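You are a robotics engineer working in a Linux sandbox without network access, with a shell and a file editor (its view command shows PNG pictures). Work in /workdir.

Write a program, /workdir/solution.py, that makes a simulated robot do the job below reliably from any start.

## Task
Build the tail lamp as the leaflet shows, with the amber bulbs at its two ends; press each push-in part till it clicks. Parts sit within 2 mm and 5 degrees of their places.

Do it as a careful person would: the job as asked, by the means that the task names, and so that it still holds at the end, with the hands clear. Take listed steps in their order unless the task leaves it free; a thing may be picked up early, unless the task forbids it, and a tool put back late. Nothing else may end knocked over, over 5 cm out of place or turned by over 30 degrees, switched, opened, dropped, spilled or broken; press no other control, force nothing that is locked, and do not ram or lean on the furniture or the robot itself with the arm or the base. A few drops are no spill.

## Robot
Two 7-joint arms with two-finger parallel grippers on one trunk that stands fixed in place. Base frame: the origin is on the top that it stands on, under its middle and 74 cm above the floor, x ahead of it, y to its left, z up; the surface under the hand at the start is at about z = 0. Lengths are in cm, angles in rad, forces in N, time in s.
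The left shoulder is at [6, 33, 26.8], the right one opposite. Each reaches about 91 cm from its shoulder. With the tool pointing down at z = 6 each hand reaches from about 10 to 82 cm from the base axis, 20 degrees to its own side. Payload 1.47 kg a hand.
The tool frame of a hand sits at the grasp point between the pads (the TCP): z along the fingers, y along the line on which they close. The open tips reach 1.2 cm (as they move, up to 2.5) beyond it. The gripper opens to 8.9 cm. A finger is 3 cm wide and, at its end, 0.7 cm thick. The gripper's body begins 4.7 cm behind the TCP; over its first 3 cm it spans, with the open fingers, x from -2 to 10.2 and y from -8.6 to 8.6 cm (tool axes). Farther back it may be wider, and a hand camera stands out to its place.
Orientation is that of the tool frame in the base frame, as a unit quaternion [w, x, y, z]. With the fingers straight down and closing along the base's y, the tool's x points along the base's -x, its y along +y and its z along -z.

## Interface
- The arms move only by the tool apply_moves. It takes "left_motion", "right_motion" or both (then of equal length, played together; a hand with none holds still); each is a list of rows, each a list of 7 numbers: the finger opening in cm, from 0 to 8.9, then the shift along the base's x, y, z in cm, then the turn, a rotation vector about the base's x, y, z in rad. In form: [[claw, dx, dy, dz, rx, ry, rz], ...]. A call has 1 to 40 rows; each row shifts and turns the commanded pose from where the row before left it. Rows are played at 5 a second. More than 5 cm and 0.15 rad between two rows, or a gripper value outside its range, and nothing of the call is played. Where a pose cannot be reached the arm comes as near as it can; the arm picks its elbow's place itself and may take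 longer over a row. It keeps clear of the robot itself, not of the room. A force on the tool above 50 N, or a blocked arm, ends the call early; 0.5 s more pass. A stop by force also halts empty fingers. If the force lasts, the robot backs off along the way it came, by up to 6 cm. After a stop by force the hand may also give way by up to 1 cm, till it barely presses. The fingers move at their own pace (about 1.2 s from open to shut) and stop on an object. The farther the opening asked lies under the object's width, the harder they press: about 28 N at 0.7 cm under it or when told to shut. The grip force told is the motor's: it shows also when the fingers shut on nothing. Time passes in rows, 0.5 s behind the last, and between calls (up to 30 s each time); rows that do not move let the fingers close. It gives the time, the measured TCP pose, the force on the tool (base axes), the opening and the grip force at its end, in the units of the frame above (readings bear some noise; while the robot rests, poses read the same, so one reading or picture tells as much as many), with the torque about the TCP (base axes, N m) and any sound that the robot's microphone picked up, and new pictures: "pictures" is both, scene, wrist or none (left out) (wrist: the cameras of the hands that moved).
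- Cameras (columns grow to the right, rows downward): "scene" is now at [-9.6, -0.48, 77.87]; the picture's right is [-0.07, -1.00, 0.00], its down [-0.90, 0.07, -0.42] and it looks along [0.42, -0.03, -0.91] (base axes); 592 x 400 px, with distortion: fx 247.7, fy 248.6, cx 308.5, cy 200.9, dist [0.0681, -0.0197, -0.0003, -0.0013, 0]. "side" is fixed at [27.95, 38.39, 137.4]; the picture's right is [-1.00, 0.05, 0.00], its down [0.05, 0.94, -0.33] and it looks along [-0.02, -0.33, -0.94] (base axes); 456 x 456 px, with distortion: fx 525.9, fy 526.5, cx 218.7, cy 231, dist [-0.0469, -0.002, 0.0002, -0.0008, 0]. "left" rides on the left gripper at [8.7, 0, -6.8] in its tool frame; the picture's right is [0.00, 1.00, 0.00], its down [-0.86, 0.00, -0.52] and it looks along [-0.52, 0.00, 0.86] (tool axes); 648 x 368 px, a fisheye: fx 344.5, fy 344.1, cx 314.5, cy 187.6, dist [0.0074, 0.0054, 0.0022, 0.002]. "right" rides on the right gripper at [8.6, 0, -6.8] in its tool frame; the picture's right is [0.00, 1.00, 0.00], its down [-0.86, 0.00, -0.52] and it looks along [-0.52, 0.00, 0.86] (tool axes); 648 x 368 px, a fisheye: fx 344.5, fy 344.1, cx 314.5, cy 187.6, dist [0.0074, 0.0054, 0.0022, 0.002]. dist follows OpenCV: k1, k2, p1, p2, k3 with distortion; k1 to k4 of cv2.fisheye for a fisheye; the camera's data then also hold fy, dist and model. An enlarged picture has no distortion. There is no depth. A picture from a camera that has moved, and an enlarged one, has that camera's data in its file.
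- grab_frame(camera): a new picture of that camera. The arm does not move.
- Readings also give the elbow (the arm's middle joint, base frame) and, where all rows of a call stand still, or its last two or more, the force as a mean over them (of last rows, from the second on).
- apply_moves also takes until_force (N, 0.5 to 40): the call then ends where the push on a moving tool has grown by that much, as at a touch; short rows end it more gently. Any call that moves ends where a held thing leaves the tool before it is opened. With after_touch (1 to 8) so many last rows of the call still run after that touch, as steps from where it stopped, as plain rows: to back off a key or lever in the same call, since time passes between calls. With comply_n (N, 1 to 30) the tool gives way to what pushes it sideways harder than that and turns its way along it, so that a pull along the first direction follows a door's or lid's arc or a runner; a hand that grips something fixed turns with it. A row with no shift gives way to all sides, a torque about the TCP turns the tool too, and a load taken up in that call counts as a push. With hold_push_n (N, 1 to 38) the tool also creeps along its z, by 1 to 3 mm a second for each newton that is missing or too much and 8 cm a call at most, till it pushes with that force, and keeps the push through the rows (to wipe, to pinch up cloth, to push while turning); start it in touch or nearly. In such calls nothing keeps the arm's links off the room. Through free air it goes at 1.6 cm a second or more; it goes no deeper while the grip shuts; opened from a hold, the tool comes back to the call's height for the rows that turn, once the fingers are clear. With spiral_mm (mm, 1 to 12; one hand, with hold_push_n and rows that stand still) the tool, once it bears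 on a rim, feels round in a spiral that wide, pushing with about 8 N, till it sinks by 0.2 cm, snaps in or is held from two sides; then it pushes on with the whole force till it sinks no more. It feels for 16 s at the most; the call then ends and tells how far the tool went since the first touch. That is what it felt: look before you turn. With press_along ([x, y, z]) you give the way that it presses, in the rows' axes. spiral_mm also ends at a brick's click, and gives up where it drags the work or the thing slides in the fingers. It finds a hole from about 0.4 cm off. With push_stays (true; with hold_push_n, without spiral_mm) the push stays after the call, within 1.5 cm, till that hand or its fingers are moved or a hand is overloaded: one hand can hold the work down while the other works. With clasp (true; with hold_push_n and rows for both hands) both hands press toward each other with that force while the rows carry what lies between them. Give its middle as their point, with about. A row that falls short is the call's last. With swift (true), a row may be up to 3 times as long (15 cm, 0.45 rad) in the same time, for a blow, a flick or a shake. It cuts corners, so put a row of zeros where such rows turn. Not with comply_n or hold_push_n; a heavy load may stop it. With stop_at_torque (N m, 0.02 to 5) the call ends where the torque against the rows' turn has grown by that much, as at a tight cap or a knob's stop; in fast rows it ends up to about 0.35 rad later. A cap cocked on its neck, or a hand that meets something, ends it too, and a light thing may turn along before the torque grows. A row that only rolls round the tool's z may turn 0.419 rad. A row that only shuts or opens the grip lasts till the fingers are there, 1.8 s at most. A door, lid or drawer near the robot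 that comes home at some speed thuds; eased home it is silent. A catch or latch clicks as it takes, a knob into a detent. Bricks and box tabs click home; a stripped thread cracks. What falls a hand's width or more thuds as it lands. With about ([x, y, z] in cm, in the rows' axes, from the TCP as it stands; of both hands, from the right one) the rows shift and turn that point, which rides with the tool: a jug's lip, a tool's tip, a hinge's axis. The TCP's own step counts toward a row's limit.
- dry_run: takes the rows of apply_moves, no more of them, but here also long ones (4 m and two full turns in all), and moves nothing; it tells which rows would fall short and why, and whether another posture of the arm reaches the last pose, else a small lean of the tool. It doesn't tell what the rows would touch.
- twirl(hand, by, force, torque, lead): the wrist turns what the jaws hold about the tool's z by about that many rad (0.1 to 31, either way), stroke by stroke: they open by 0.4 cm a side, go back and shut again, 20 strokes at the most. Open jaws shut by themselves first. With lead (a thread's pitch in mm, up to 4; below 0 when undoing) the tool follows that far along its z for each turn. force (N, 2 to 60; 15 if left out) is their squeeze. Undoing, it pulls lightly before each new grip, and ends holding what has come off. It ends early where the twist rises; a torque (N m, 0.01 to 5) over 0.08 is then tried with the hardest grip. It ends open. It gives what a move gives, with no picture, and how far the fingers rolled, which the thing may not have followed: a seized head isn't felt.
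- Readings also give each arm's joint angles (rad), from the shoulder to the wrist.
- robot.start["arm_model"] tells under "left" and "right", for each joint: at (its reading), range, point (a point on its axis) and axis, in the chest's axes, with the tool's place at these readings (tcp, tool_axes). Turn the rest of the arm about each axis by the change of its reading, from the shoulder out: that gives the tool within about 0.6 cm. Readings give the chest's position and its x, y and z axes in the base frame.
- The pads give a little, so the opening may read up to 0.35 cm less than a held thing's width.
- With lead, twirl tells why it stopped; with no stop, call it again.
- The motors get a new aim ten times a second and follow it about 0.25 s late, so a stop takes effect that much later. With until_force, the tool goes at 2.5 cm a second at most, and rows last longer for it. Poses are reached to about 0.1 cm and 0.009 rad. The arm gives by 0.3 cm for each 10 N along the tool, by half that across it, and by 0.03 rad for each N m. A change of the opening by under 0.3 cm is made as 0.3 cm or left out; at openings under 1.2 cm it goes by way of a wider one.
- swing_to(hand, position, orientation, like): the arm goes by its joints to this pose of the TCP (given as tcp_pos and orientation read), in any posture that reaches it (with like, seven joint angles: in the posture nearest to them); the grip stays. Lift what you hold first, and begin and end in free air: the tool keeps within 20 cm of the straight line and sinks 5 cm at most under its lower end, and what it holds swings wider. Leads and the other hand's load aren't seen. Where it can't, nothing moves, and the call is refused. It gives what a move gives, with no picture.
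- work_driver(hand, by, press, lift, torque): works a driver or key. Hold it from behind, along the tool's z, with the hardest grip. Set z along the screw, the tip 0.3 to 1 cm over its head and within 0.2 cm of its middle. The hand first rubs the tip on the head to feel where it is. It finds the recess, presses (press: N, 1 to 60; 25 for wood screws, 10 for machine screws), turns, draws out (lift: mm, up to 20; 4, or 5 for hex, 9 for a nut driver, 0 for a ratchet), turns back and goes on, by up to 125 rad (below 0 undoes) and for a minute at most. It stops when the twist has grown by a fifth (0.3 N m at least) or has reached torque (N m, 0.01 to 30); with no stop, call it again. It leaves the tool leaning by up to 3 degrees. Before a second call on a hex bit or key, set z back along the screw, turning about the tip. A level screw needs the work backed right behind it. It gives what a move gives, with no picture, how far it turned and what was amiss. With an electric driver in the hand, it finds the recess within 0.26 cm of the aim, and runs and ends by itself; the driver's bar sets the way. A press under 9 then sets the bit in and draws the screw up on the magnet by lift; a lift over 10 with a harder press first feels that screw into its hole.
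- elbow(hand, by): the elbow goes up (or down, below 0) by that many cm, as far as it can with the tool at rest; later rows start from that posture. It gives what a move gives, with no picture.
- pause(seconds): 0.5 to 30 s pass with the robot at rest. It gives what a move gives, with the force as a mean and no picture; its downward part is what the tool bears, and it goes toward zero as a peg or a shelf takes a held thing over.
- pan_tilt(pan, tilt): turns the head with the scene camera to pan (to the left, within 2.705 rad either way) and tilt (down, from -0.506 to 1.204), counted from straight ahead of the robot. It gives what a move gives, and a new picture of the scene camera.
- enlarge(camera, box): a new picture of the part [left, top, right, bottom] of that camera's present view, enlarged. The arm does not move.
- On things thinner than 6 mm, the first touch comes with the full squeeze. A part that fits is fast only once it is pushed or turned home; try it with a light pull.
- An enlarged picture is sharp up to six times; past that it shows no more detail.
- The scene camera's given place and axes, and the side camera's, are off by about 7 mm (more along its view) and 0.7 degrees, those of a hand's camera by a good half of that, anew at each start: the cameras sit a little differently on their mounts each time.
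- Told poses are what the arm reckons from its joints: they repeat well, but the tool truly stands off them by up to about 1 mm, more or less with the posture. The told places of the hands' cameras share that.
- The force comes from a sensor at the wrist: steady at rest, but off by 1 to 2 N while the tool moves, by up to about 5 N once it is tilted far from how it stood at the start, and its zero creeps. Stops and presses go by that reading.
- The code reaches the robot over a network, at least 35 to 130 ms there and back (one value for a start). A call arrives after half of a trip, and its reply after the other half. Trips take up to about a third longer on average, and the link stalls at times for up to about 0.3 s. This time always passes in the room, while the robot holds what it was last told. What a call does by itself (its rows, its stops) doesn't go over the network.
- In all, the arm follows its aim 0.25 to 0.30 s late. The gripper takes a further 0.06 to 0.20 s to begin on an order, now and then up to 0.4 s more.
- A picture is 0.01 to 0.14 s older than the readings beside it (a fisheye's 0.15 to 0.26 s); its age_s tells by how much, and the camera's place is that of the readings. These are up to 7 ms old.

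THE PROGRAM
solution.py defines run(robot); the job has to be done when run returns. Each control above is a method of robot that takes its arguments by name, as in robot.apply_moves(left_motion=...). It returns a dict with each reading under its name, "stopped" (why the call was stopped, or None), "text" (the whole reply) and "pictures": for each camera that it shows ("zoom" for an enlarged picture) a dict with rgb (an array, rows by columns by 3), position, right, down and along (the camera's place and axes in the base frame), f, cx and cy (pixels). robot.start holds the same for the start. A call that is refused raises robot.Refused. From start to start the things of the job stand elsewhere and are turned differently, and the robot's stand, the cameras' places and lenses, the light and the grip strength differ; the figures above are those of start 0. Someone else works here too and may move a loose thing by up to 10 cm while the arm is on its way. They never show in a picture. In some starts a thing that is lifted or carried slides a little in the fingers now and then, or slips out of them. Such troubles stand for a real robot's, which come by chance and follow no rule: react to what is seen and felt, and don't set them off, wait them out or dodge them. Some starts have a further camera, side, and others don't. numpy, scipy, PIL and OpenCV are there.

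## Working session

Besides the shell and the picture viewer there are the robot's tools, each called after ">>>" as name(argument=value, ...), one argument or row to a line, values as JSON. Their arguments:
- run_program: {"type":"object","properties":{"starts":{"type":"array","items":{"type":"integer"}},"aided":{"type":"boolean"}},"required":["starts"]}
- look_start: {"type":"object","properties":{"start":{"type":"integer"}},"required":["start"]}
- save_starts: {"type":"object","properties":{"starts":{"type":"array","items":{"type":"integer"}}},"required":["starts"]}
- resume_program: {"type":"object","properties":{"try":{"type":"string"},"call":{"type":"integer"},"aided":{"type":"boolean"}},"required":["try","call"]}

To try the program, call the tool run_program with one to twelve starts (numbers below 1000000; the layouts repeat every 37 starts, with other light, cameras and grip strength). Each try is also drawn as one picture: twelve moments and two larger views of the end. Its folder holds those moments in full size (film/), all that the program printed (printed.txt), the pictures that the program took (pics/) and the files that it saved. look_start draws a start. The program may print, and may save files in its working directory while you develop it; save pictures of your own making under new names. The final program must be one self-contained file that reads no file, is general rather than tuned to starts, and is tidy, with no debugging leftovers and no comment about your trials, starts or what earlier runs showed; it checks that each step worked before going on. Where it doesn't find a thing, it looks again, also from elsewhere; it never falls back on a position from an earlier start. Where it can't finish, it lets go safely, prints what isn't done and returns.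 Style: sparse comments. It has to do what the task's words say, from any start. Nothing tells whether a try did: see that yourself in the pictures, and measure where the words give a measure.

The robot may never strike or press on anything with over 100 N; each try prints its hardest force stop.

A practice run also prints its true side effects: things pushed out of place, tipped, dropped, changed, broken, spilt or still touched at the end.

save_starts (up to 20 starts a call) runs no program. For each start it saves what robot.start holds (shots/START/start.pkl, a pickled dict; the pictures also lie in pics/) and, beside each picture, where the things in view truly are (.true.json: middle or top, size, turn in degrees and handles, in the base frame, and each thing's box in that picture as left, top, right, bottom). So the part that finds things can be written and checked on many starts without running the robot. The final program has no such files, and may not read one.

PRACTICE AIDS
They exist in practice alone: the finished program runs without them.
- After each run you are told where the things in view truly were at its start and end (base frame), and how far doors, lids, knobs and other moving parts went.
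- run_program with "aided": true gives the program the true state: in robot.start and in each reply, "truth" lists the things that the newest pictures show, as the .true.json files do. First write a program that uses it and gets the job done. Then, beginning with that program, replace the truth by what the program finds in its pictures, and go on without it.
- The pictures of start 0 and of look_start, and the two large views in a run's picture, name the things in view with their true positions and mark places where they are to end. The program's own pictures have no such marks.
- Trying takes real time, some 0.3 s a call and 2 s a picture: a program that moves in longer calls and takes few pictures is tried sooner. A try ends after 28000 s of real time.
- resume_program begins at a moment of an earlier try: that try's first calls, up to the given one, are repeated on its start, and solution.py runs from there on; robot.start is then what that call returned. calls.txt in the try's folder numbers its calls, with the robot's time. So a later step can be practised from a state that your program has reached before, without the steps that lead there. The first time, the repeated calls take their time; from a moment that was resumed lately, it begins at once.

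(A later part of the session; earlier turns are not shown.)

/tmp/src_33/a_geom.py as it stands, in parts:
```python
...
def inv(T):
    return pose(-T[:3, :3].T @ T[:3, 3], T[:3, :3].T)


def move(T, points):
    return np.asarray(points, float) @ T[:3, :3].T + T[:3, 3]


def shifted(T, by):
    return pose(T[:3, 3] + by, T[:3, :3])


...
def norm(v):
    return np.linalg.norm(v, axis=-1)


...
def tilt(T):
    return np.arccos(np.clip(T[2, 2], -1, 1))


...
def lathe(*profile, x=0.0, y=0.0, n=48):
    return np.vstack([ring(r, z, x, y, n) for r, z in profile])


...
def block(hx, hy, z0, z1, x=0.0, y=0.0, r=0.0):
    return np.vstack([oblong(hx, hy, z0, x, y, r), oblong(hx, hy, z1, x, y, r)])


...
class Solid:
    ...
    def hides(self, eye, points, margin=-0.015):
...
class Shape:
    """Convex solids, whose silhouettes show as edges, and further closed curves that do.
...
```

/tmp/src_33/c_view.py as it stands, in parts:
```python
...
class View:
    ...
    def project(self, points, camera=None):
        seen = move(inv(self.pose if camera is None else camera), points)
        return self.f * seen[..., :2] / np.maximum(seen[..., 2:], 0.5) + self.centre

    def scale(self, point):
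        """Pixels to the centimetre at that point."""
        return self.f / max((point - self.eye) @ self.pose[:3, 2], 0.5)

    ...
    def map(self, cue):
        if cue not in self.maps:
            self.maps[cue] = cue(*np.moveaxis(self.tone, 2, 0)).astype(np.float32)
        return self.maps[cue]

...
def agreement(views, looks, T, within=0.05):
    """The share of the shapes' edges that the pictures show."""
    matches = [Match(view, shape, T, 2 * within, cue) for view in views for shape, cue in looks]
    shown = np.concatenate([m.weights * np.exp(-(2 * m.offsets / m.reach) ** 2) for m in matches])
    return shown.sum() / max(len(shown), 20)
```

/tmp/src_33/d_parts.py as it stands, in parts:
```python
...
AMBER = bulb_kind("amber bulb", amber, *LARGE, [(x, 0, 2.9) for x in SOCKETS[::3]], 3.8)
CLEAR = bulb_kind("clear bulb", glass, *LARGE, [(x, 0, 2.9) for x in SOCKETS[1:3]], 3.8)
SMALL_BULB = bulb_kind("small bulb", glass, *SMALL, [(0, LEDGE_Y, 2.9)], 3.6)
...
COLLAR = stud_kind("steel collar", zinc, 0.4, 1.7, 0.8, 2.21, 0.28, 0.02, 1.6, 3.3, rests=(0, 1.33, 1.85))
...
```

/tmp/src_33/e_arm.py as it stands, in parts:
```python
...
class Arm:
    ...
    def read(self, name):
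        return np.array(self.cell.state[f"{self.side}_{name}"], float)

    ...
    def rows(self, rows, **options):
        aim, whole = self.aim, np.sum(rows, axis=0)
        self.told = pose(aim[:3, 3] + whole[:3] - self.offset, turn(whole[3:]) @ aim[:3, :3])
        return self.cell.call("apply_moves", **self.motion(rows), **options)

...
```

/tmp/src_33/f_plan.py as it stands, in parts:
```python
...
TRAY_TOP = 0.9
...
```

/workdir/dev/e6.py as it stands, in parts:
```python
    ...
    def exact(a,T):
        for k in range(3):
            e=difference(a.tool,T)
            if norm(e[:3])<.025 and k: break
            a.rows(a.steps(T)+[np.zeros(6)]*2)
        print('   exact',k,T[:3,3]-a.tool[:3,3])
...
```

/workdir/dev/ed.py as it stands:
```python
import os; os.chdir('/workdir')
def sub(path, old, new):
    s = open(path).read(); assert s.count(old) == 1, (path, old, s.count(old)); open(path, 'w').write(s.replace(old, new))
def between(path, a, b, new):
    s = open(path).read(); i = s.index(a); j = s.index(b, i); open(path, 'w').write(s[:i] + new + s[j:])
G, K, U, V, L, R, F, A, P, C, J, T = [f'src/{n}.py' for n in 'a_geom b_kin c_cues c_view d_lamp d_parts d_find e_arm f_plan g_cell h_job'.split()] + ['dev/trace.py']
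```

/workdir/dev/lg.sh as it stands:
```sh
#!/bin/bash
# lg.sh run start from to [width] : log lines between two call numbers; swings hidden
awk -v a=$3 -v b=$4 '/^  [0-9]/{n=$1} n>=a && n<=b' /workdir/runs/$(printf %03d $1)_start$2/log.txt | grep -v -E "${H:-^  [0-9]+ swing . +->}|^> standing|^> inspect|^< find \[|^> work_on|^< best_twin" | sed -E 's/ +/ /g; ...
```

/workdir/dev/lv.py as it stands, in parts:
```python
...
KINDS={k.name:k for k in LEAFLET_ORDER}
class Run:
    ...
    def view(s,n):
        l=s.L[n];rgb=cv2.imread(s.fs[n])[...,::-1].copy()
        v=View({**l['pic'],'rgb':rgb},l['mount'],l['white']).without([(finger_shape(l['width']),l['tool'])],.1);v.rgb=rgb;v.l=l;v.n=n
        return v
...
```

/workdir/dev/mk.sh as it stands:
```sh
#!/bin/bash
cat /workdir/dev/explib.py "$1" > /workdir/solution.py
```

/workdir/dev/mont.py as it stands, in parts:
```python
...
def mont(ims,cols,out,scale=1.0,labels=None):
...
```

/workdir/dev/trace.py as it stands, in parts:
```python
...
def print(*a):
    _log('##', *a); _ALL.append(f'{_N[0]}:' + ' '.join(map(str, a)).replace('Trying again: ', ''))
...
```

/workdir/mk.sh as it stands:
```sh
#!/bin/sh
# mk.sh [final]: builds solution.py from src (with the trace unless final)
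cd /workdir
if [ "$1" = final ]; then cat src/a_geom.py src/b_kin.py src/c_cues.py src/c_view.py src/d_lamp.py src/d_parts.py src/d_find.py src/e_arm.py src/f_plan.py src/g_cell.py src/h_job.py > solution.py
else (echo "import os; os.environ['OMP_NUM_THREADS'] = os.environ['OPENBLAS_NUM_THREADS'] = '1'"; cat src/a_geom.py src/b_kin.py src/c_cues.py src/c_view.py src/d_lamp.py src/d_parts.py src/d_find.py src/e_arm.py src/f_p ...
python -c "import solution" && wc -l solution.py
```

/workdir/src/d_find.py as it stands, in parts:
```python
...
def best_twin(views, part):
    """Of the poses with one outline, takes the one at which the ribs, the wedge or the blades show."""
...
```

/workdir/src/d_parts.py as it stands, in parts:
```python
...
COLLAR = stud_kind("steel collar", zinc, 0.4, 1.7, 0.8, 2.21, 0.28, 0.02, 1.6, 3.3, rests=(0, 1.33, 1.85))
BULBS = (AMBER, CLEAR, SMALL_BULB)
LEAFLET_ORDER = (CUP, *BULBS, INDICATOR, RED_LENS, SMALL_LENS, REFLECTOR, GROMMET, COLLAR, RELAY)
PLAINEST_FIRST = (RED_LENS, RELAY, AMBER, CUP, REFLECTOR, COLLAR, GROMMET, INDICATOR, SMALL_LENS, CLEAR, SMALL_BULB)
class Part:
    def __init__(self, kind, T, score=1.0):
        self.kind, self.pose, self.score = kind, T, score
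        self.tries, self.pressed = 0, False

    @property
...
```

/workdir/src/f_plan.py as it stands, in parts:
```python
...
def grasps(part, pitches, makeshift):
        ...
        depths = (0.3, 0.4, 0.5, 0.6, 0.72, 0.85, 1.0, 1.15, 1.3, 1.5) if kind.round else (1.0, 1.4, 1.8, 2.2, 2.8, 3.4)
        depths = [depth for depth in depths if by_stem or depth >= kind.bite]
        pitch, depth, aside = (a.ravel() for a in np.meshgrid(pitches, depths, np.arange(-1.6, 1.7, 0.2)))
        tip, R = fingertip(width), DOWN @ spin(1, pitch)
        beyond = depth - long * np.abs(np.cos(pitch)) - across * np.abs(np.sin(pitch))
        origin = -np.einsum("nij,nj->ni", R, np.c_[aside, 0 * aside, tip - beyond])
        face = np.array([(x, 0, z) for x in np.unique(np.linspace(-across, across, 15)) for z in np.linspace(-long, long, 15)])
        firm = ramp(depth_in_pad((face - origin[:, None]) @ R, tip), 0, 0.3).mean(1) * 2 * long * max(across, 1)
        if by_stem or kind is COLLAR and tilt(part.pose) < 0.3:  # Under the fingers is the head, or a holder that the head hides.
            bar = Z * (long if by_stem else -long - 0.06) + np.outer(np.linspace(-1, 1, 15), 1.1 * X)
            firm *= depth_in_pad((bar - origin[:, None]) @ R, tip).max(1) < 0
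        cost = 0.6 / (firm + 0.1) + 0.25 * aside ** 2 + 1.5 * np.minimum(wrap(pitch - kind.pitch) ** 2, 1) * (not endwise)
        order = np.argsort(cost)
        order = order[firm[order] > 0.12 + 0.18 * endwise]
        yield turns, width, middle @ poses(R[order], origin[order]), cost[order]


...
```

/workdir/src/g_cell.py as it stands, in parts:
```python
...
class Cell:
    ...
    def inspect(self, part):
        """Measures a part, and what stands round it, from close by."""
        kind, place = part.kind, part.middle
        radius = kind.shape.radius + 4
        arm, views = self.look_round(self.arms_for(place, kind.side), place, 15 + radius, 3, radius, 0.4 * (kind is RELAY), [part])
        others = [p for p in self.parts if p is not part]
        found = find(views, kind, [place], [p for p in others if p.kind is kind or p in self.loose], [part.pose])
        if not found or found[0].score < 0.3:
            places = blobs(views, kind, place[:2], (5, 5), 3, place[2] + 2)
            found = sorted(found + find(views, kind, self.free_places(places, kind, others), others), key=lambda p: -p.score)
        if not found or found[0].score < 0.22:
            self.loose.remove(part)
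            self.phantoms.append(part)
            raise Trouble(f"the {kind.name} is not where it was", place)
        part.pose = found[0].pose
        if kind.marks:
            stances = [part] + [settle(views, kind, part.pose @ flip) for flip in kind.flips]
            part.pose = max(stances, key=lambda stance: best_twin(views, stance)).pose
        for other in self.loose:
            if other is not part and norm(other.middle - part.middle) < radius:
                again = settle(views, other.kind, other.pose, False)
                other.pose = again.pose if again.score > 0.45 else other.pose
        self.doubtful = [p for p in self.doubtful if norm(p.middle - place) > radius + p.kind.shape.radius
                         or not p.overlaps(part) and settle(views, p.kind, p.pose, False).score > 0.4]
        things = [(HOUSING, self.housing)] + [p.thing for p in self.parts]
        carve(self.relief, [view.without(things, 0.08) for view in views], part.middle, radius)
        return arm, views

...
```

```bash
cd /workdir && python dev/lv.py 32 157:115,116,117 s=.7 crop=3; for s in 114 130 156 157 158 159 160 161 162 163 164 166; do grep -A9 "^< direct <steel collar" runs/032_start$s/log.txt | awk -v s=$s '/^< direct/{if(o)print o; o=s" "$6$7$8" "; match($0,/pitch.*/); o=o substr($0,RSTART,RLENGTH-5)} /missed|slipped|slid/{o=o" "$0} /^< find_held/{match($0,/moved.*/); o=o" "substr($0,RSTART,45)} END{print o}'; done | cut -c1-170
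```

```text
114 16.831.99]t0 pitch -0 tip [0.15 0.37 1.69] pick tilt 0 moved [0.   0.01 0.01] [-0.   -0.01  0.  ] 0.
114 9.661.01]t39 pitch 20 tip [0.41 0.23 1.49] pick tilt 19
114 9.661.01]t39 pitch 20 tip [0.41 0.23 1.49] pick tilt 19
114 20.731.97]t0 pitch -0 tip [-0.06  0.4   1.69] pick tilt 0 moved [-0.01  0.02 -0.  ] [-0.   -0.02  0.  ]
130 31.252.02]t1 
130 31.252.02]t1 
130 28.231.55]t76 
130 28.231.55]t76 
130 40.52-14.120.6 pitch -40 tip [0.67 0.14 1.22] pick tilt 37
130 40.52-14.120.6 pitch 20 tip [ 0.84 -0.05  1.35] pick tilt 55
130 31.262.03]t0 pitch -0 tip [0.39 0.08 1.69] pick tilt 0 moved [-0.01 -0.02  0.  ] [ 0.   -0.02  0.  ]
156 36.452.02]t1 pitch -0 tip [0.2  0.04 1.69] pick tilt 1 moved [-0.    0.04 -0.  ] [-0. -0. -0.] 0.1s
156 26.112.02]t1 pitch -0 tip [0.4  0.   1.69] pick tilt 1 moved [0.01 0.03 0.02] [-0.  0. -0.] 0.1s
157 31.582.04]t0 pitch 10 tip [-0.   -0.01  1.89] pick tilt 10 ## Trying again: the fingers missed the steel collar.
157 24.761.02]t44 
157 24.761.02]t44 pitch -20 tip [ 0.2  -0.86  1.44] pick tilt 25
157 31.641.53]t76 pitch 30 tip [-0.76 -0.08  1.28] pick tilt 46
158 21.362.02]t0 
158 21.362.02]t0 
158 20.241.99]t1 pitch 10 tip [-0.31  0.98  1.86] pick tilt 9 moved [-0.02  0.01 -0.  ] [-0.   -0.03  0.  ]
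158 21.372.05]t1 pitch -0 tip [ 0.39 -0.11  1.69] pick tilt 1 ## Trying again: the steel collar slipped out.
158 7.210.63]t76 
158 7.210.63]t76 
158 31.65-18.30.63] 
158 24.6-18.750.63] 
158 24.6-18.750.63] 
158 38.78-18.080.66] 
158 38.78-18.080.66] pitch 30 tip [0.5  0.32 1.38] pick tilt 47
158 23.72-17.960.66] 
158 23.72-17.960.66] 
158 9.320.63]t76 
158 9.320.63]t76 
158 9.31.1]t0 pitch -0 tip [0.4  0.   1.69] pick tilt 0
158 9.31.1] pitch -0 tip [0.4  0.   1.69] pick tilt 0
158 9.31.1] pitch -0 tip [0.4  0.   1.69] pick tilt 0
158 31.2-18.451.1 pitch -0 tip [ 0.2  -0.35  1.69] pick tilt 0
158 38.25-18.151.1 pitch -0 tip [0.4  0.   1.69] pick tilt 0
158 45.3-17.41.1] pitch -0 tip [-0.39 -0.1   1.69] pick tilt 0
158 31.28-18.381.07] pitch -0 tip [0.3  0.26 1.69] pick tilt 0
158 31.28-18.381.07] pitch -0 tip [ 0.07 -0.39  1.69] pick tilt 0
159 33.2.05]t1 pitch 40 tip [-0.84  0.35  2.43] pick tilt 40 moved [0.03 0.04 0.04] [-0.  0.  0.] 0.2s
159 28.91.12]t1 
159 28.91.12]t1 
159 28.871.13]t1 pitch -0 tip [0.4  0.06 1.69] pick tilt 1
160 27.082.04]t1 pitch -0 tip [ 0.11 -0.38  1.69] pick tilt 1 moved [-0.    0.02 -0.  ] [-0. -0. -0.] 0.1s
160 32.722.08]t0 pitch -0 tip [ 0.35 -0.19  1.69] pick tilt 0 moved [0.01 0.03 0.03] [-0.   -0.01 -0.  ] 0.
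161 25.712.03]t2 
161 25.712.03]t2 
161 26.622.01]t1 pitch 20 tip [-1.2   0.22  2.1 ] pick tilt 21 moved [-0.   -0.02 -0.  ] [ 0. -0.  0.] 0.2s
161 25.691.99]t0 pitch 10 tip [-1.01 -0.22  1.86] pick tilt 10 moved [-0.02 -0.02 -0.01] [ 0.   -0.02 -0.  ]
162 19.242.1] pitch -0 tip [0.39 0.08 1.69] pick tilt 1 ## Trying again: the fingers missed the steel collar.
162 18.221.44]t76 
162 18.221.44]t76 
162 2.550.63]t76 
162 21.9-12.30.63] 
162 21.9-12.30.63] 
162 48.3-22.650.63] 
162 48.3-22.650.63] 
162 48.-15.60.63] 
162 48.-15.60.63] 
162 -8.550.63]t76 
162 -8.550.63]t76 
162 9.241.08]t0 pitch -0 tip [-0.01  0.4   1.69] pick tilt 0
162 9.241.08]t0 pitch -0 tip [-0.01  0.4   1.69] pick tilt 0 moved [-0.07  0.04 -0.11] [-0. -0. -0.] 0.1s
162 -5.240.68]t77 
162 -5.240.68]t77 pitch -40 tip [0.46 0.51 1.22] pick tilt 39
163 24.060.71]t77 pitch 40 tip [-0.    0.69  1.22] pick tilt 37
163 24.060.71]t77 
163 20.320.71]t79 pitch 30 tip [ 0.29 -0.52  1.38] pick tilt 49
163 20.320.71]t79 
163 48.211.26]t3 pitch -0 tip [0.25 0.31 1.69] pick tilt 3 ## Trying again: the fingers missed the steel collar.
163 48.70.78]t76 
163 48.70.78]t76 
163 20.251.1] pitch -0 tip [0.4  0.   1.69] pick tilt 0
163 20.11.1] pitch -0 tip [0.4  0.   1.69] pick tilt 0
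163 -5.851.1] pitch -0 tip [-0.2   0.35  1.69] pick tilt 0
163 19.851.24]t4 pitch -0 tip [-0.33  0.22  1.69] pick tilt 4
163 19.851.24]t4 pitch -0 tip [-0.33  0.22  1.69] pick tilt 4
164 26.382.04]t1 pitch -10 tip [-0.99  0.29  1.86] pick tilt 11 moved [-0.03  0.01 -0.03] [-0.   -0.02 -0.  ]
164 27.532.04]t1 pitch 20 tip [-1.03  0.12  2.03] pick tilt 21 moved [0.02 0.04 0.03] [-0.   -0.01  0.  ] 0.
164 11.492.24]t14 
164 11.492.24]t14 
164 11.472.24]t13 
164 11.472.24]t13 
164 12.2.2]t15 
164 12.2.2]t15 
164 11.942.17]t10 
164 11.942.17]t10 
164 11.992.32]t14 
164 11.992.32]t14 
166 33.262.03]t1 pitch -0 tip [ 0.03 -0.4   1.69] pick tilt 1
166 31.342.06]t1 
166 31.342.06]t1 
166 31.352.06]t0 pitch -0 tip [ 0.07 -0.39  1.69] pick tilt 0 moved [0.03 0.01 0.05] [-0.   -0.01  0.  ] 0.
```

View /workdir/pics/m.png

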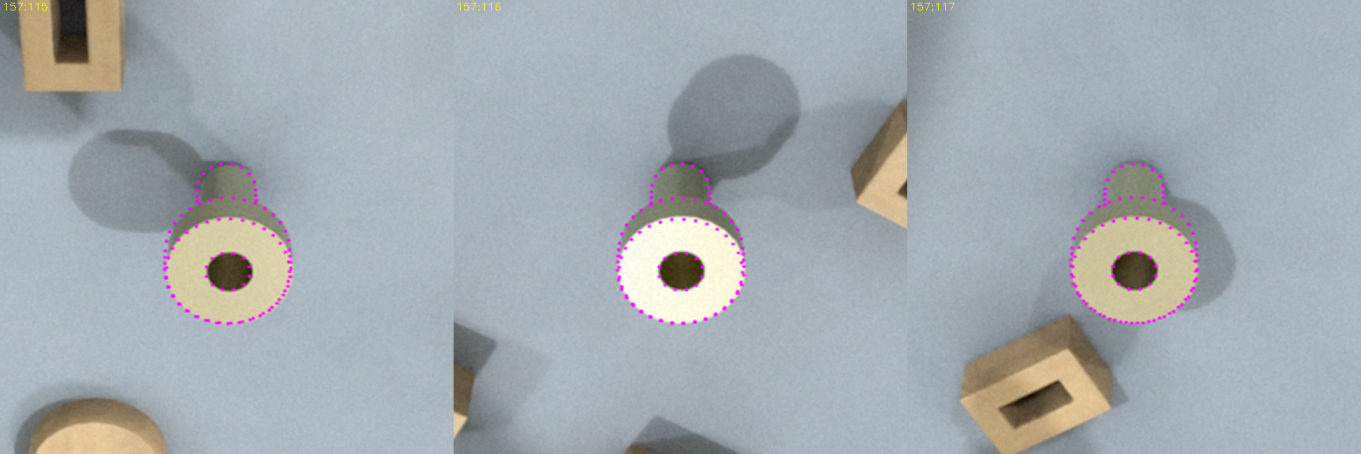

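```bash
cd /workdir && cat dev/sh.sh; for s in 158 162 163; do echo == $s; awk '/^> work_on steel collar/{f=1} /^> work_on relay/{f=0} f' runs/032_start$s/log.txt | grep -E "^##|^> (pick|set_down|press|shove|put_aside)|^< (inspect|press|insert)" | sed 's/steel collar//g; s/ s0\.[0-9]*>/>/; s/\[V[^]]*\]//; s/ [0-9.]*s$//; s/Trying again: //; s/  */ /g' | cut -c1-110; done
```

```text
#!/bin/bash
# sh.sh run start from to [width]: high-level log
H='^  [0-9]+ (swing|pause)|^> standing|^> inspect|^< find |^> work_on|^< best_twin|^< standing_out *$|^< work_on|^< restage|^> restage|^< direct|^< refit|^< line_up|^   <|^   doubt|^< survey|^> make|^> line_up' sh /workdir/dev/lg.sh $1 $2 $3 $4 200 | grep -v -E '^ [0-9]+ . \[[-0-9. ]*\] -> .*g[0-9]+ *$' | sed -E 's/< inspect = \[\w+ \[(V[0-9]+).*\]\] </insp \1 </; s/ s1\.00>/>/; s/ F\[[^]]*\]//; s/steel |round |reflector c/ /g; s/< find_held/held/' | cut -c1-${5:-130}
== 158
< inspect = [left ] < [38.56 21.36 2.02] t0 y0>
< inspect = [left ] < [22.67 20.24 1.99] t1 y-0>
> pick left < [22.67 20.24 1.99] t1 y-0> {[-0.18 0.57 4.34] t170 y-73} 1.60
< insert = False 
> press left < [43.73 -4.07 2.71] t0 y-177 s1.00> {[-14.3 0. 1.6] t0 y0}
< press = True 
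< inspect = [left ] < [38.57 21.37 2.05] t1 y0>
> pick left < [38.57 21.37 2.05] t1 y0> {[ 0.39 -0.11 4.2 ] t180 y165} 1.60
## the slipped out.
< inspect = [left ] < [32.62 7.21 0.63] t76 y1>
> pick right < [32.62 7.21 0.63] t76 y1> {[-0.01 2.12 2.33] t100 y90} 1.60
> set_down right {[ 38.11 -18.49 2.98] t176 y30}
< inspect = [right ] < [ 38.78 -18.08 0.66] t77 y-42 s1.00>
> pick left < [ 38.78 -18.08 0.66] t77 y-42 s1.00> {[1.57 0.98 3.56] t150 y32} 1.60
## the cannot be fitted as it is held.
> put_aside left
> set_down left {[ 24.43 -19.48 3.37] t167 y-60}
< inspect = [right ] < [ 23.72 -17.96 0.66] t76 y23 s1.00>
> pick left < [ 23.72 -17.96 0.66] t76 y23 s1.00> {[ 1.02 -1.85 2.33] t100 y-61} 1.60
> set_down left {[30.86 9.89 2.98] t176 y-60}
< inspect = [left ] < [31.18 9.32 0.63] t76 y21 s1.00>
> pick right < [31.18 9.32 0.63] t76 y21 s1.00> {[ 0.89 -1.64 3.18] t150 y-61} 1.60
> set_down right {[ 32.81 -17.52 3.18] t150 y30}
< inspect = [right ] < [ 31.28 -18.38 1.07] t0 y0 s1.00>
> pick left < [ 31.28 -18.38 1.07] t0 y0 s1.00> {[ 0.07 -0.39 4.2 ] t180 y101} 1.60
< insert = False 
> press left < [15.13 -5.73 2.7 ] t0 y-177 s1.00> {[14.3 0. 1.6] t0 y0}
< press = True 
== 162
< inspect = [left ] < [25.46 19.24 2.1 ] t1 y-0>
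> pick left < [25.46 19.24 2.1 ] t1 y-0> {[0.39 0.08 4.2 ] t180 y12} 1.60
## the fingers missed the .
< inspect = [left ] < [25.42 18.22 1.44] t76 y5>
> pick right < [25.42 18.22 1.44] t76 y5> {[-0.57 1.9 3.12] t100 y-73} 1.60
> set_down right {[20.32 -5.99 3.03] t176 y-150}
< inspect = [left ] < [24.42 9.24 1.08] t0 y0>
> pick right < [24.42 9.24 1.08] t0 y0> {[-0.01 0.4 4.2 ] t180 y-88} 1.60
< insert = False 
> press right < [34.74 5.1 2.71] t0 y-88 s1.00> {[-14.3 0. 1.6] t0 y0}
< press = True 
< inspect = [left ] < [21.81 -5.24 0.68] t77 y-38 s1.00>
> pick right < [21.81 -5.24 0.68] t77 y-38 s1.00> {[1.54 1.71 3.14] t140 y-132} 1.60
< insert = False 
> press right < [ 35.89 -23.48 2.71] t0 y-88 s1.00> {[14.3 0. 1.6] t0 y0}
< press = True 
== 163
< inspect = [left ] < [34.49 24.06 0.71] t77 y1>
> pick left < [34.49 24.06 0.71] t77 y1> {[-0.01 2.3 3.14] t140 y90} 1.60
## the cannot be fitted as it is held.
> put_aside left
> set_down left {[37.85 21.38 2.97] t144 y-60}
< inspect = [left ] < [38.37 20.32 0.71] t79 y24 s1.00>
> pick left < [38.37 20.32 0.71] t79 y24 s1.00> {[ 0.89 -1.62 3.56] t150 y-61} 1.60
< insert = False 
> press left < [16.88 8.16 2.71] t0 y-2 s1.00> {[-14.3 0. 1.6] t0 y0}
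< press = True 
< inspect = [left ] < [41.89 48.21 1.26] t3 y-0>
> pick left < [41.89 48.21 1.26] t3 y-0> {[0.25 0.31 4.2 ] t180 y-129} 1.60
## the fingers missed the .
< inspect = [left ] < [41.13 48.7 0.78] t76 y37>
> pick left < [41.13 48.7 0.78] t76 y37> {[ 1.24 -1.1 3.34] t130 y138} 1.60
> set_down left {[39.98 21.53 3.34] t130 y-120}
< inspect = [left ] < [38.9 19.85 1.24] t4 y0 s1.00>
> pick right < [38.9 19.85 1.24] t4 y0 s1.00> {[-0.33 0.22 4.2 ] t180 y-34} 1.60
< insert = False 
> press right < [45.59 7.41 2.71] t0 y-2 s1.00> {[14.3 0. 1.6] t0 y0}
< press = True 
```

```bash
cd /workdir && cat > /tmp/q12.py <<'EOF'
exec(open('/workdir/dev/lv.py').read())
ims=[];tags=[]
for d in sorted(glob.glob('/workdir/runs/032_*')):
    start=int(d.split('start')[1]); R=Run(32,start); seen=[]
    for n,l in enumerate(R.L):
        if l['tag'].endswith('inspect') and l['fits'] and l['fits'][0][0]=='steel collar' and tilt(l['fits'][0][1])<.3 and .6<l['fits'][0][1][2,3]<1.2:
            p=l['fits'][0][1][:3,3]
            if all(norm(p-q)>1 for q in seen):
                seen.append(p); v=R.view(n); im=(255*(v.rgb/255.)**.8).astype(np.uint8); c=p+Z
                z=im.shape[0]/(2*2.2*v.scale(c));u=v.project(c)
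                ims.append(cv2.warpAffine(im,np.array([[z,0,im.shape[1]/2-z*u[0]],[0,z,im.shape[0]/2-z*u[1]]]),im.shape[1::-1],flags=cv2.INTER_CUBIC)); tags.append(f'{start}:{n} {p[2]:.2f}')
mont(ims,7,'/workdir/pics/m.png',.3,tags)
EOF
python /tmp/q12.py
```

```text
(no output)
```

View /workdir/pics/m.png

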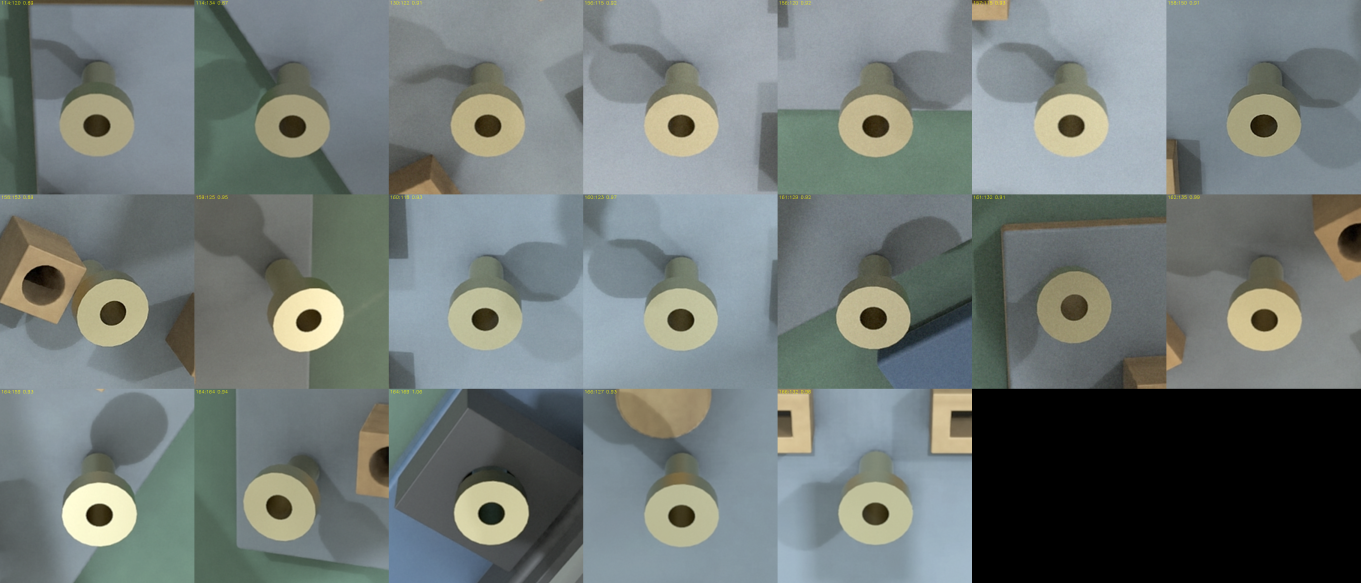

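```bash
cd /workdir && cat > /tmp/q12.py <<'EOF'
exec(open('/workdir/dev/lv.py').read())
ims=[];tags=[];rows=[]
STEM=Shape([lathe((.4,0.05),(.4,1.7),n=24)],hidden=[lathe((.8,1.7),(.8,2.21))])
for d in sorted(glob.glob('/workdir/runs/0[23][0-9]_*')):
    run,start=map(int,re.findall(r'\d+',d.split('/')[-1]))
    try: R=Run(run,start)
    except Exception: continue
    seen=[]
    for n,l in enumerate(R.L):
        if l['tag'].endswith('inspect') and l['fits'] and l['fits'][0][0]=='steel collar' and tilt(l['fits'][0][1])<.3 and .6<l['fits'][0][1][2,3]<1.4:
            T=l['fits'][0][1];p=T[:3,3]
            if all(norm(p-q)>1 for q in seen) and norm(move(inv(l['housing']),p)[:2]*(1,3))>16 and n+2<len(R.fs) and R.L[n+1]['tag']==l['tag']:
                seen.append(p); vs=[R.view(k) for k in range(n,n+3) if R.L[k]['tag']==l['tag']]
                a=agreement(vs,[(STEM,None)],T,.06); b=agreement(vs,[(STEM,zinc)],T,.06)
                v=vs[0]; im=(255*(v.rgb/255.)**.8).astype(np.uint8); c=p+Z
                z=im.shape[0]/(2*2.2*v.scale(c));u=v.project(c)
                rows.append((a,b,cv2.warpAffine(im,np.array([[z,0,im.shape[1]/2-z*u[0]],[0,z,im.shape[0]/2-z*u[1]]]),im.shape[1::-1],flags=cv2.INTER_CUBIC),f'{run}/{start}:{n} {a:.2f} {b:.2f}'))
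rows.sort(key=lambda r:r[0]); print(len(rows),[(round(r[0],2),round(r[1],2)) for r in rows[:30]].__repr__().replace('np.float64',''))
mont([r[2] for r in rows[:18]],6,'/workdir/pics/m.png',.36,[r[3] for r in rows[:18]])
EOF
python /tmp/q12.py
```

```text
86 [((0.19), (0.07)), ((0.23), (0.12)), ((0.24), (0.09)), ((0.34), (0.49)), ((0.59), (0.53)), ((0.65), (0.53)), ((0.66), (0.6)), ((0.67), (0.57)), ((0.68), (0.65)), ((0.69), (0.65)), ((0.72), (0.63)), ((0.74), (0.73)), ((0.74), (0.73)), ((0.75), (0.7)), ((0.75), (0.7)), ((0.75), (0.69)), ((0.76), (0.73)), ((0.76), (0.77)), ((0.76), (0.62)), ((0.77), (0.73)), ((0.77), (0.71)), ((0.77), (0.69)), ((0.77), (0.7)), ((0.78), (0.72)), ((0.78), (0.74)), ((0.78), (0.68)), ((0.79), (0.72)), ((0.79), (0.71)), ((0.81), (0.85)), ((0.81), (0.8))]
```

View /workdir/pics/m.png

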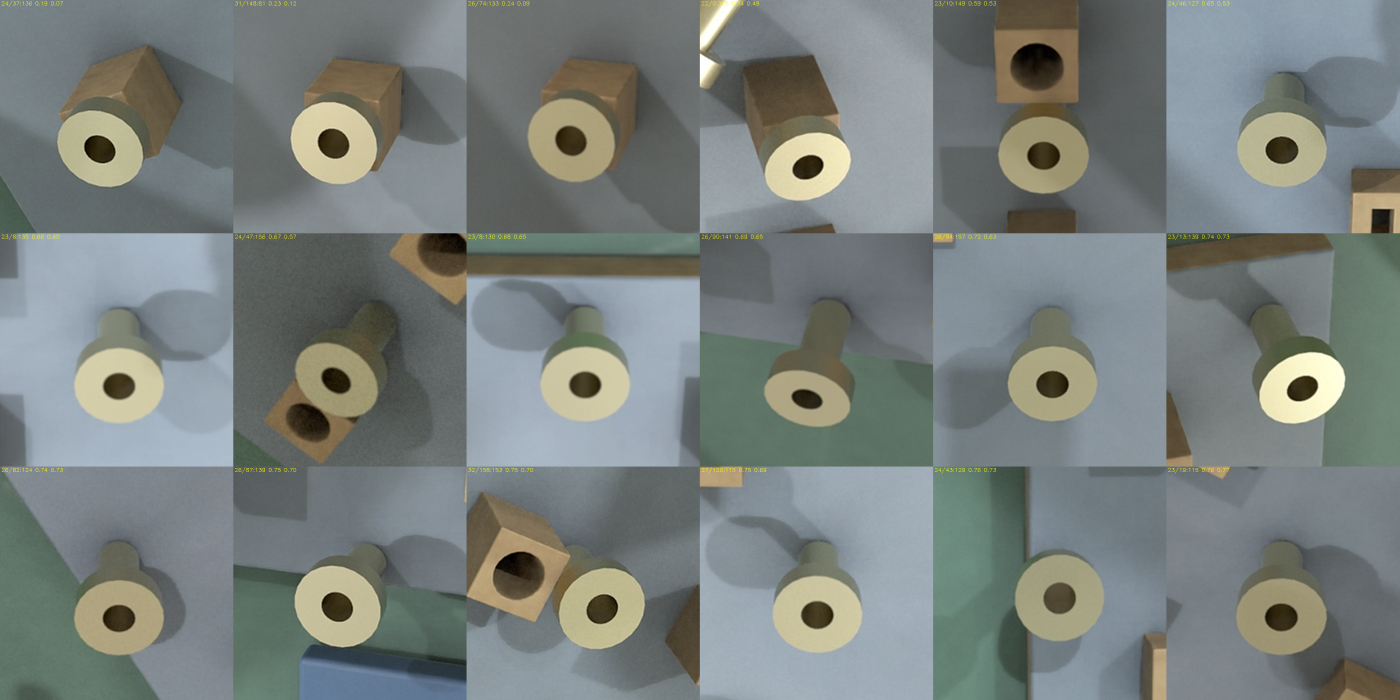

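```bash
cd /workdir && sed -n 1,48p src/d_lamp.py | cut -c1-190; cat > /tmp/q13.py <<'EOF'
exec(open('/workdir/dev/lv.py').read())
import collections; D=collections.defaultdict(list)
for d in sorted(glob.glob('/workdir/runs/03[12]_*')):
    run,start=map(int,re.findall(r'\d+',d.split('/')[-1]))
    try: R=Run(run,start)
    except Exception: continue
    for n,l in enumerate(R.L):
        if l['tag'].endswith('inspect') and l['fits'] and R.L[n-1]['tag']!=l['tag']:
            k,T=l['fits'][0]; low=move(T,KINDS[k].shape.corners)[:,2].min()
            if low<1.4: D[k,tilt(T)>.3].append(low-(.9 if low>.45 else 0))
for k,v in sorted(D.items()): print(k,len(v),np.percentile(v,[0,10,50,90,100]).round(2))
EOF
python /tmp/q13.py
```

```text
# ---------------------------------------------------------------- the housing (origin: on the table, under its middle)

SOCKETS = (-9.3, -2.75, 2.75, 9.3)
FLOOR, RIM, LEDGE_Y, RELAY_Y, TAB_X, TAB_TOP, PIN_X = 2.8, 3.38, -5.3, 5.5, 14.3, 2.39, 5.8


def housing_shape():
    solids = [lathe((1.1, FLOOR), (1.1, 3.7), (1.02, 3.8), x=x, n=24) for x in SOCKETS]
    solids += [lathe((0.755, FLOOR), (0.755, 3.5), (0.675, 3.6), y=LEDGE_Y, n=24), block(1.7, 1.7, 2.1, 3.29, y=RELAY_Y),
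               np.vstack([block(15.98, 7.79, 0.25, 0.85), block(15.73, 7.54, 0, 1.1)]),
               block(15.9, 1.49, 1.1, TAB_TOP), block(8.19, 2.1, 1.1, FLOOR, y=-5.09)]
    curves = [oblong(0.735, 0.27, 3.8, x) for x in SOCKETS]
    curves += [oblong(0.48, 0.18, 3.6, y=LEDGE_Y), oblong(1.7, 1.7, 3.29, y=RELAY_Y), oblong(5.75, 2.96, RIM),
               oblong(2.39, 1.59, RIM, y=LEDGE_Y), oblong(2.16, 1.35, RIM, y=LEDGE_Y)]
    for s in (-1, 1):
        curves += [ring(0.43, FLOOR, s * PIN_X, LEDGE_Y, 24), ring(0.705, TAB_TOP, s * TAB_X, 0, 24),
                   oblong(0.13, 0.37, 3.29, s * 0.6, RELAY_Y), oblong(2.96, 2.96, RIM, s * SOCKETS[-1])]
    hidden = [block(12.5, 3.2, 1.1, FLOOR), block(1.7, 2.2, 1.1, 2.1, y=RELAY_Y - 0.5),
              block(2.39, 0.12, FLOOR, RIM, y=LEDGE_Y - 1.47), block(2.39, 0.12, FLOOR, RIM, y=LEDGE_Y + 1.47)]
    for s in (-1, 1):
        hidden += [block(12.5, 0.12, FLOOR, RIM, y=s * 3.08), block(0.12, 3.2, FLOOR, RIM, s * 12.38),
                   block(0.3, 3.2, FLOOR, RIM, s * 6.04), block(0.12, 1.59, FLOOR, RIM, s * 2.28, LEDGE_Y)]
    return Shape(solids, curves, hidden), Shape(solids[:6], (), hidden)


HOUSING, WHITE_PIECES = housing_shape()


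def fingertip(opening):
    """How far the fingers reach beyond the TCP."""
    return 5.5 * np.sqrt(1 - ((opening / 2 - 0.9) / 5.5) ** 2) - 2.99


def finger_shape(opening):
    tip, plates, rest = fingertip(opening), [], []
    for s in (-1, 1):
        pad, plate, back = (block(half, 2, s * (opening / 2 + inner), s * (opening / 2 + outer), 0, tip - end - 2, r)[:, [0, 2, 1]]
                            for inner, outer, half, end, r in ((0, 0.2, 1.5, 0.05, 0.5), (0.2, 0.68, 1.6, 0, 0.5), (0.68, 1.2, 0.8, 0.7, 0)))
        plates += [pad, plate]
        rest += [back, np.vstack([oblong(1.5, 1.3, tip - 4, 0, s * (opening / 2 + 1.7)), oblong(1.5, 2.6, -6, 0, s * (opening / 4 + 3.6))])]
    return Shape(plates, hidden=rest)


def plan_of(view, image, middle, half, z, step):
    """The picture laid flat on the plane at that height; rows run along y and columns along x."""
    xs, ys = (middle[k] + np.arange(-half[k], half[k] + 1e-6, step) for k in (0, 1))
('amber bulb', np.False_) 8 [-0.03 -0.02  0.02  0.11  0.3 ]
('amber bulb', np.True_) 5 [-0.13 -0.09 -0.04 -0.01 -0.01]
('clear bulb', np.False_) 26 [-0.03  0.02  0.16  0.27  0.38]
('clear bulb', np.True_) 3 [-0.    0.    0.02  0.02  0.02]
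('grommet', np.False_) 26 [-0.11 -0.09 -0.04 -0.01  0.1 ]
('grommet', np.True_) 4 [-0.15 -0.13 -0.06 -0.    0.01]
('indicator lens', np.False_) 28 [-0.15 -0.05  0.    0.03  0.07]
('red lens', np.False_) 12 [-0.11 -0.1  -0.05 -0.01  0.01]
('reflector cup', np.False_) 9 [-0.02 -0.    0.03  0.07  0.1 ]
('reflector cup', np.True_) 4 [0.01 0.02 0.05 0.05 0.05]
('relay', np.False_) 10 [-0.    0.    0.02  0.04  0.04]
('relay', np.True_) 3 [-0.02 -0.01  0.03  0.03  0.03]
('round reflector', np.False_) 17 [-0.12 -0.05 -0.02  0.02  0.18]
('round reflector', np.True_) 7 [-0.1  -0.09 -0.04 -0.01  0.01]
('small bulb', np.False_) 15 [-0.03 -0.01  0.03  0.23  0.27]
('small bulb', np.True_) 2 [-0.01 -0.01 -0.    0.    0.  ]
('small lens', np.False_) 8 [-0.11 -0.07  0.01  0.04  0.06]
('small lens', np.True_) 6 [-0.07 -0.06 -0.02  0.02  0.02]
('steel collar', np.False_) 49 [-0.04 -0.02  0.03  0.16  0.23]
('steel collar', np.True_) 14 [-0.1  -0.05  0.02  0.08  0.15]
```

```bash
cd /workdir && cat > /tmp/e5.py <<'EOF'
exec(open('/workdir/dev/ed.py').read())
sub(C, """            part.pose = max(stances, key=lambda stance: best_twin(views, stance)).pose
""", """            part.pose = max(stances, key=lambda stance: best_twin(views, stance)).pose
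        if kind is COLLAR:  # Its head is thin, so its height has to be exact.
            lowest = move(part.pose, kind.shape.corners)[:, 2].min()
            on_plate = (np.abs(move(inv(self.housing), place)[:2]) < PLATE[:2]).all()
            error = lowest - (lowest > 0.5) * (PLATE[2] if on_plate else TRAY_TOP)
            part.pose = shifted(part.pose, -Z * error * (abs(error) < 0.3))
            part.sheathed = tilt(part.pose) < 0.3 and agreement(views, [(COLLAR_STEM, None)], part.pose, 0.06) < 0.47
""")
sub(P, "        if by_stem or kind is COLLAR and tilt(part.pose) < 0.3:  # Under the fingers is the head, or a holder that the head hides.",
       "        if by_stem or part.sheathed:  # Under the fingers is the head, or a holder that the head hides.")
sub(R, "        self.tries, self.pressed = 0, False\n", "        self.tries, self.pressed, self.sheathed = 0, False, False\n")
sub(R, "BULBS = (AMBER, CLEAR, SMALL_BULB)\n", "COLLAR_STEM = Shape([COLLAR.shape.solids[1].corners], hidden=[COLLAR.shape.solids[0].corners])\nBULBS = (AMBER, CLEAR, SMALL_BULB)\n")
sub(L, "SOCKETS = (-9.3, -2.75, 2.75, 9.3)\n", "SOCKETS, PLATE = (-9.3, -2.75, 2.75, 9.3), (15.98, 7.79, 1.1)\n")
sub(L, "np.vstack([block(15.98, 7.79, 0.25, 0.85), block(15.73, 7.54, 0, 1.1)])", "np.vstack([block(*PLATE[:2], 0.25, 0.85), block(15.73, 7.54, 0, PLATE[2])])")
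EOF
python /tmp/e5.py; ./mk.sh; grep -n "fingers missed\|cannot be fitted\|did not get" runs/032_*/log.txt | cut -c1-120; sh dev/lg.sh 32 163 700 716 | cut -c1-200
```

```text
2207 solution.py
runs/032_start130/log.txt:696:## Trying again: the arm did not get where it should.
runs/032_start157/log.txt:710:## Trying again: the fingers missed the steel collar.
runs/032_start158/log.txt:293:## Trying again: the fingers missed the amber bulb.
runs/032_start158/log.txt:988:## Trying again: the arm did not get where it should.
runs/032_start158/log.txt:1299:## Trying again: the steel collar cannot be fitted as it is held.
runs/032_start158/log.txt:1435:## Trying again: the relay cannot be fitted as it is held.
runs/032_start161/log.txt:595:## Trying again: the small lens cannot be fitted as it is held.
runs/032_start162/log.txt:906:## Trying again: the fingers missed the steel collar.
runs/032_start163/log.txt:470:## Trying again: the fingers missed the indicator lens.
runs/032_start163/log.txt:845:## Trying again: the steel collar cannot be fitted as it is held.
runs/032_start163/log.txt:928:## Trying again: the fingers missed the steel collar.
runs/032_start164/log.txt:83:## Trying again: the fingers missed the reflector cup.
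runs/032_start164/log.txt:574:## Trying again: the indicator lens cannot be fitted as it is held.
 702 l [0 0 0] -> [38.45 22.15 11.55] t0 F[0.2 -0.1 0.2] w2.28 g0 
 704 swing_to REFUSED it found no way there; nothing moved
 706 swing_to REFUSED it found no way there; nothing moved
 708 swing_to REFUSED it found no way there; nothing moved
 710 swing_to REFUSED it found no way there; nothing moved
 711 l [-0.31 0.34 -0.53] -> [37.35 22.11 11.46] t49 F[-0.3 0.4 -0.1] w2.28 g0 
 712 l [0 0 -8.5]  -> [37.38 22.1 3.01] t49 F[-0.3 0.5 0.3] w2.28 g0 
 713 l [0 0 0] -> [37.39 22.11 3.01] t49 F[-0.2 0.1 0.6] w1.56 g24 
 714 l [0 0 9.22] -> [37.36 22.12 12.25] t49 F[-0.3 0.4 0 ] w1.56 g24 
< find_held V139 = <steel collar [-0.42 0.08 3.11] t152 y-64 s0.84> moved [-0.04 0.08 0.07] [0 -0.04 0 ]
> insert left {[-14.3 0 1.6] t0 y0}
> line_up left {[-14.3 0 1.6] t0 y0} 0
```

```bash
cd /workdir && f(){ sed -n "$2,$3p" runs/032_start$1/log.txt | grep -v "^> \(standing\|line_up\|insert\|inspect\)\|^< \(find \|best\)" | sed 's/  */ /g' | cut -c1-215; echo; }; f 163 832 845; f 158 1288 1299; f 158 1422 1435; f 161 585 595; f 164 563 574
```

```text
< direct <steel collar [34.49 24.06 0.71] t77 y1 s0.53> {[16.87 8.21 1.6 ] t0 y-2} = None 0.1s
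> pick left <steel collar [34.49 24.06 0.71] t77 y1 s0.53> {[-0.01 2.3 3.14] t140 y90} 1.60
 677 apply l [0. 0. 0.] -> [33.47 22.4 11.51] t0 F[-0.1 0. 0.2] w2.28 g0 
 678 swing l -> [31.93 17.29 16.71] t8 F[ 0.1 -0.1 -0.4] w2.28 g0 
 679 swing l -> [34.57 22.62 11.64] t38 F[-0.1 0. -0.1] w2.28 g0 
 680 apply l [-0. 0. -8.21] until_force=3.5 -> [34.55 22.55 3.25] t37 F[ 0.1 -0.1 0.4] w2.28 g0 
 681 apply l [0. 0. 0.] -> [34.55 22.55 3.25] t37 F[0. 0. 0.5] w1.56 g25 
 682 apply l [0. 0. 8.81] -> [34.54 22.6 12.09] t37 F[0.3 0. 0.1] w1.56 g25 
 683 swing l -> [40.74 23.62 17.7 ] t14 F[-0.1 0. 0. ] w1.56 g24 
 684 swing l -> [38.47 28.9 13.31] t0 F[-0.1 -0.1 0. ] w1.56 g24 
< find_held V135 = <steel collar [-0.37 0.1 2.63] t140 y90 s0.77> moved [-0.03 0.1 -0.31] [-0. -0. 0.] 2.0s
## Trying again: the steel collar cannot be fitted as it is held.

 915 swing l -> [13.55 -6.22 12.17] t26 F[-0.9 -0.5 -0.4] w1.55 g17 
< find_held V172 = <steel collar [-0.48 0.01 2.88] t154 y35 s0.90> moved [0. 0. 0.] [0. 0. 0.] 0.0s
< refit_housing [V172] = [{[29.44 -4.89 -0.01] t0 y-177} 0.78] moved [-0.01 -0.01 0.01] -0.001 0.1s
< line_up = [{[13.56 -6.24 5.1 ] t154 y-162} False] 0.3s
 918 apply l [-0.03 -0.02 -7.62] until_force=3.5 -> [13.64 -6.26 6.91] t26 F[-0.7 -0.3 0.3] w1.55 g18 STOP touch 
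 919 apply l [0. 0. 0.] hold_push_n=8 spiral_mm=3 -> [13.82 -6.12 5.92] t26 F[-0.7 -0.4 0.4] w1.60 g18 STOP it sank and bears again, or is held from two sides [0.28, 0.18, -0.96]
 920 apply l [0. 0. 6.21] -> [13.79 -6.15 12.13] t26 F[-0.7 -0.2 -0.5] w1.60 g17 
 921 swing l -> [ 19.58 -11.64 18.02] t17 F[-0.7 -0.4 -0.5] w1.60 g18 
 922 swing l -> [ 15.02 -12.77 13.39] t0 F[-0.3 -0.3 -0.3] w1.60 g18 
< find_held V173 = <steel collar [-0.33 0.01 2.37] t138 y40 s0.88> moved [ 0.15 -0. -0.52] [ 0. 0.27 -0. ] 1.2s
## Trying again: the steel collar cannot be fitted as it is held.

< direct <relay [ 32.31 -31.46 2.31] t90 y-154 s0.59> {[ 29.71 -10.43 2.38] t0 y-177} = [2.40 {[ 1.71 -0.87 4.51] t150 y-27} 2.78 {[ 29.71 -10.43 2.18] t0 y3}] pitch 30 tip [ 0.6 -0.3 2.36] pick tilt 62 0.1s
> pick right <relay [ 32.31 -31.46 2.31] t90 y-154 s0.59> {[ 1.71 -0.87 4.51] t150 y-27} 2.78
 1019 apply r [0. 0. 0.] -> [ 22.27 -19.94 13.9 ] t37 F[ 0.9 0.4 -0.5] w3.49 g0 
 1020 swing r -> [ 34.42 -33.16 11.89] t62 F[ 0.5 1. -1.3] w3.49 g0 
 1021 apply r [-0.66 -0.29 -7.81] until_force=3.5 -> [ 33.79 -33.53 4.09] t62 F[ 0.9 1.1 -1.3] w3.49 g0 
 1022 apply r [0. 0. 0.] -> [ 33.82 -33.53 4.1 ] t62 F[ 0.9 1.2 -1. ] w2.79 g28 
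 1023 apply r [0. 0. 8.04] -> [ 33.82 -33.56 12.2 ] t62 F[ 0.7 1.2 -1.5] w2.79 g28 
 1024 swing r -> [ 38.51 -20.36 17.87] t27 F[ 1.1 0.6 -1.2] w2.79 g27 
 1025 swing r -> [31.43 -7.63 15. ] t0 F[ 1.1 0.1 -0.8] w2.79 g28 
< find_held V188 = <relay [-0.36 0.02 3.16] t150 y150 s0.95> moved [0.04 0.02 0.06] [-1.57 -0. -2.71] 0.1s
## Trying again: the relay cannot be fitted as it is held.

 459 apply l [0. 0. 0.] -> [26.05 33. 54.29] t0 F[0.2 0. 0.2] w4.87 g0 
 460 swing l -> [45.75 -3.54 11.47] t51 F[-0.1 -0.4 -0.4] w4.87 g0 
 461 apply l [ 0.01 -0.01 -8.25] until_force=3.5 -> [45.81 -3.53 3.15] t51 F[ 0.1 -0.4 0. ] w4.87 g0 
 462 apply l [0. 0. 0.] -> [45.8 -3.54 3.16] t51 F[ 0. -0.6 0.3] w4.20 g27 
 463 apply l [0. 0. 8.61] -> [45.8 -3.47 11.76] t51 F[ 0.1 -0.6 -0.3] w4.20 g27 
 464 swing l -> [50.53 2.56 17.24] t22 F[ 0. -0.3 0. ] w4.20 g27 
 465 swing l -> [52.09 11.51 13.77] t0 F[ 0.2 -0.1 0.3] w4.20 g27 
< find_held V103 = <small lens [-0.05 0. 2.66] t125 y-90 s0.83> moved [ 0.15 0. -0.05] [ 0. 0.26 -0. ] 1.2s
## Trying again: the small lens cannot be fitted as it is held.

< direct <indicator lens [ 17.93 -20.01 2.96] t12 y7 s0.39> {[16.86 8.79 2.85] t0 y146} = [1.06 {[ 1.71 -0. 4.71] t150 y-0} 5.80 {[16.86 8.79 2.65] t0 y-34}] pitch 30 tip [ 0.64 -0. 2.86] pick tilt 18 0.6s
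> pick right <indicator lens [ 17.93 -20.01 2.96] t12 y7 s0.39> {[ 1.71 -0. 4.71] t150 y-0} 5.80
 436 apply r [0. 0. 0.] -> [ 21.41 -19.83 16.05] t0 F[0.6 0.1 0.5] w6.47 g0 
 437 swing r -> [ 19.07 -19.64 11.7 ] t18 F[ 0.2 -0.2 0.6] w6.47 g0 
 438 apply r [ 0.02 -0.13 -5.97] until_force=3.5 -> [ 19.07 -19.83 5.74] t18 F[ 0.4 -0.3 0.3] w6.47 g0 
 439 apply r [0. 0. 0.] -> [ 19.08 -19.82 5.76] t18 F[0.3 0. 1. ] w5.85 g20 
 440 apply r [0. 0. 8.65] -> [ 19.08 -19.84 14.48] t18 F[0.3 0.3 0. ] w5.81 g20 
 441 swing r -> [49.39 13.71 15.48] t0 F[ 0.2 0. -0.1] w5.81 g20 
< find_held V98 = <indicator lens [-0.16 0.08 3.3 ] t146 y0 s0.81> moved [0.07 0.08 0.27] [-0.01 0.07 0. ] 1.1s
## Trying again: the indicator lens cannot be fitted as it is held.
```

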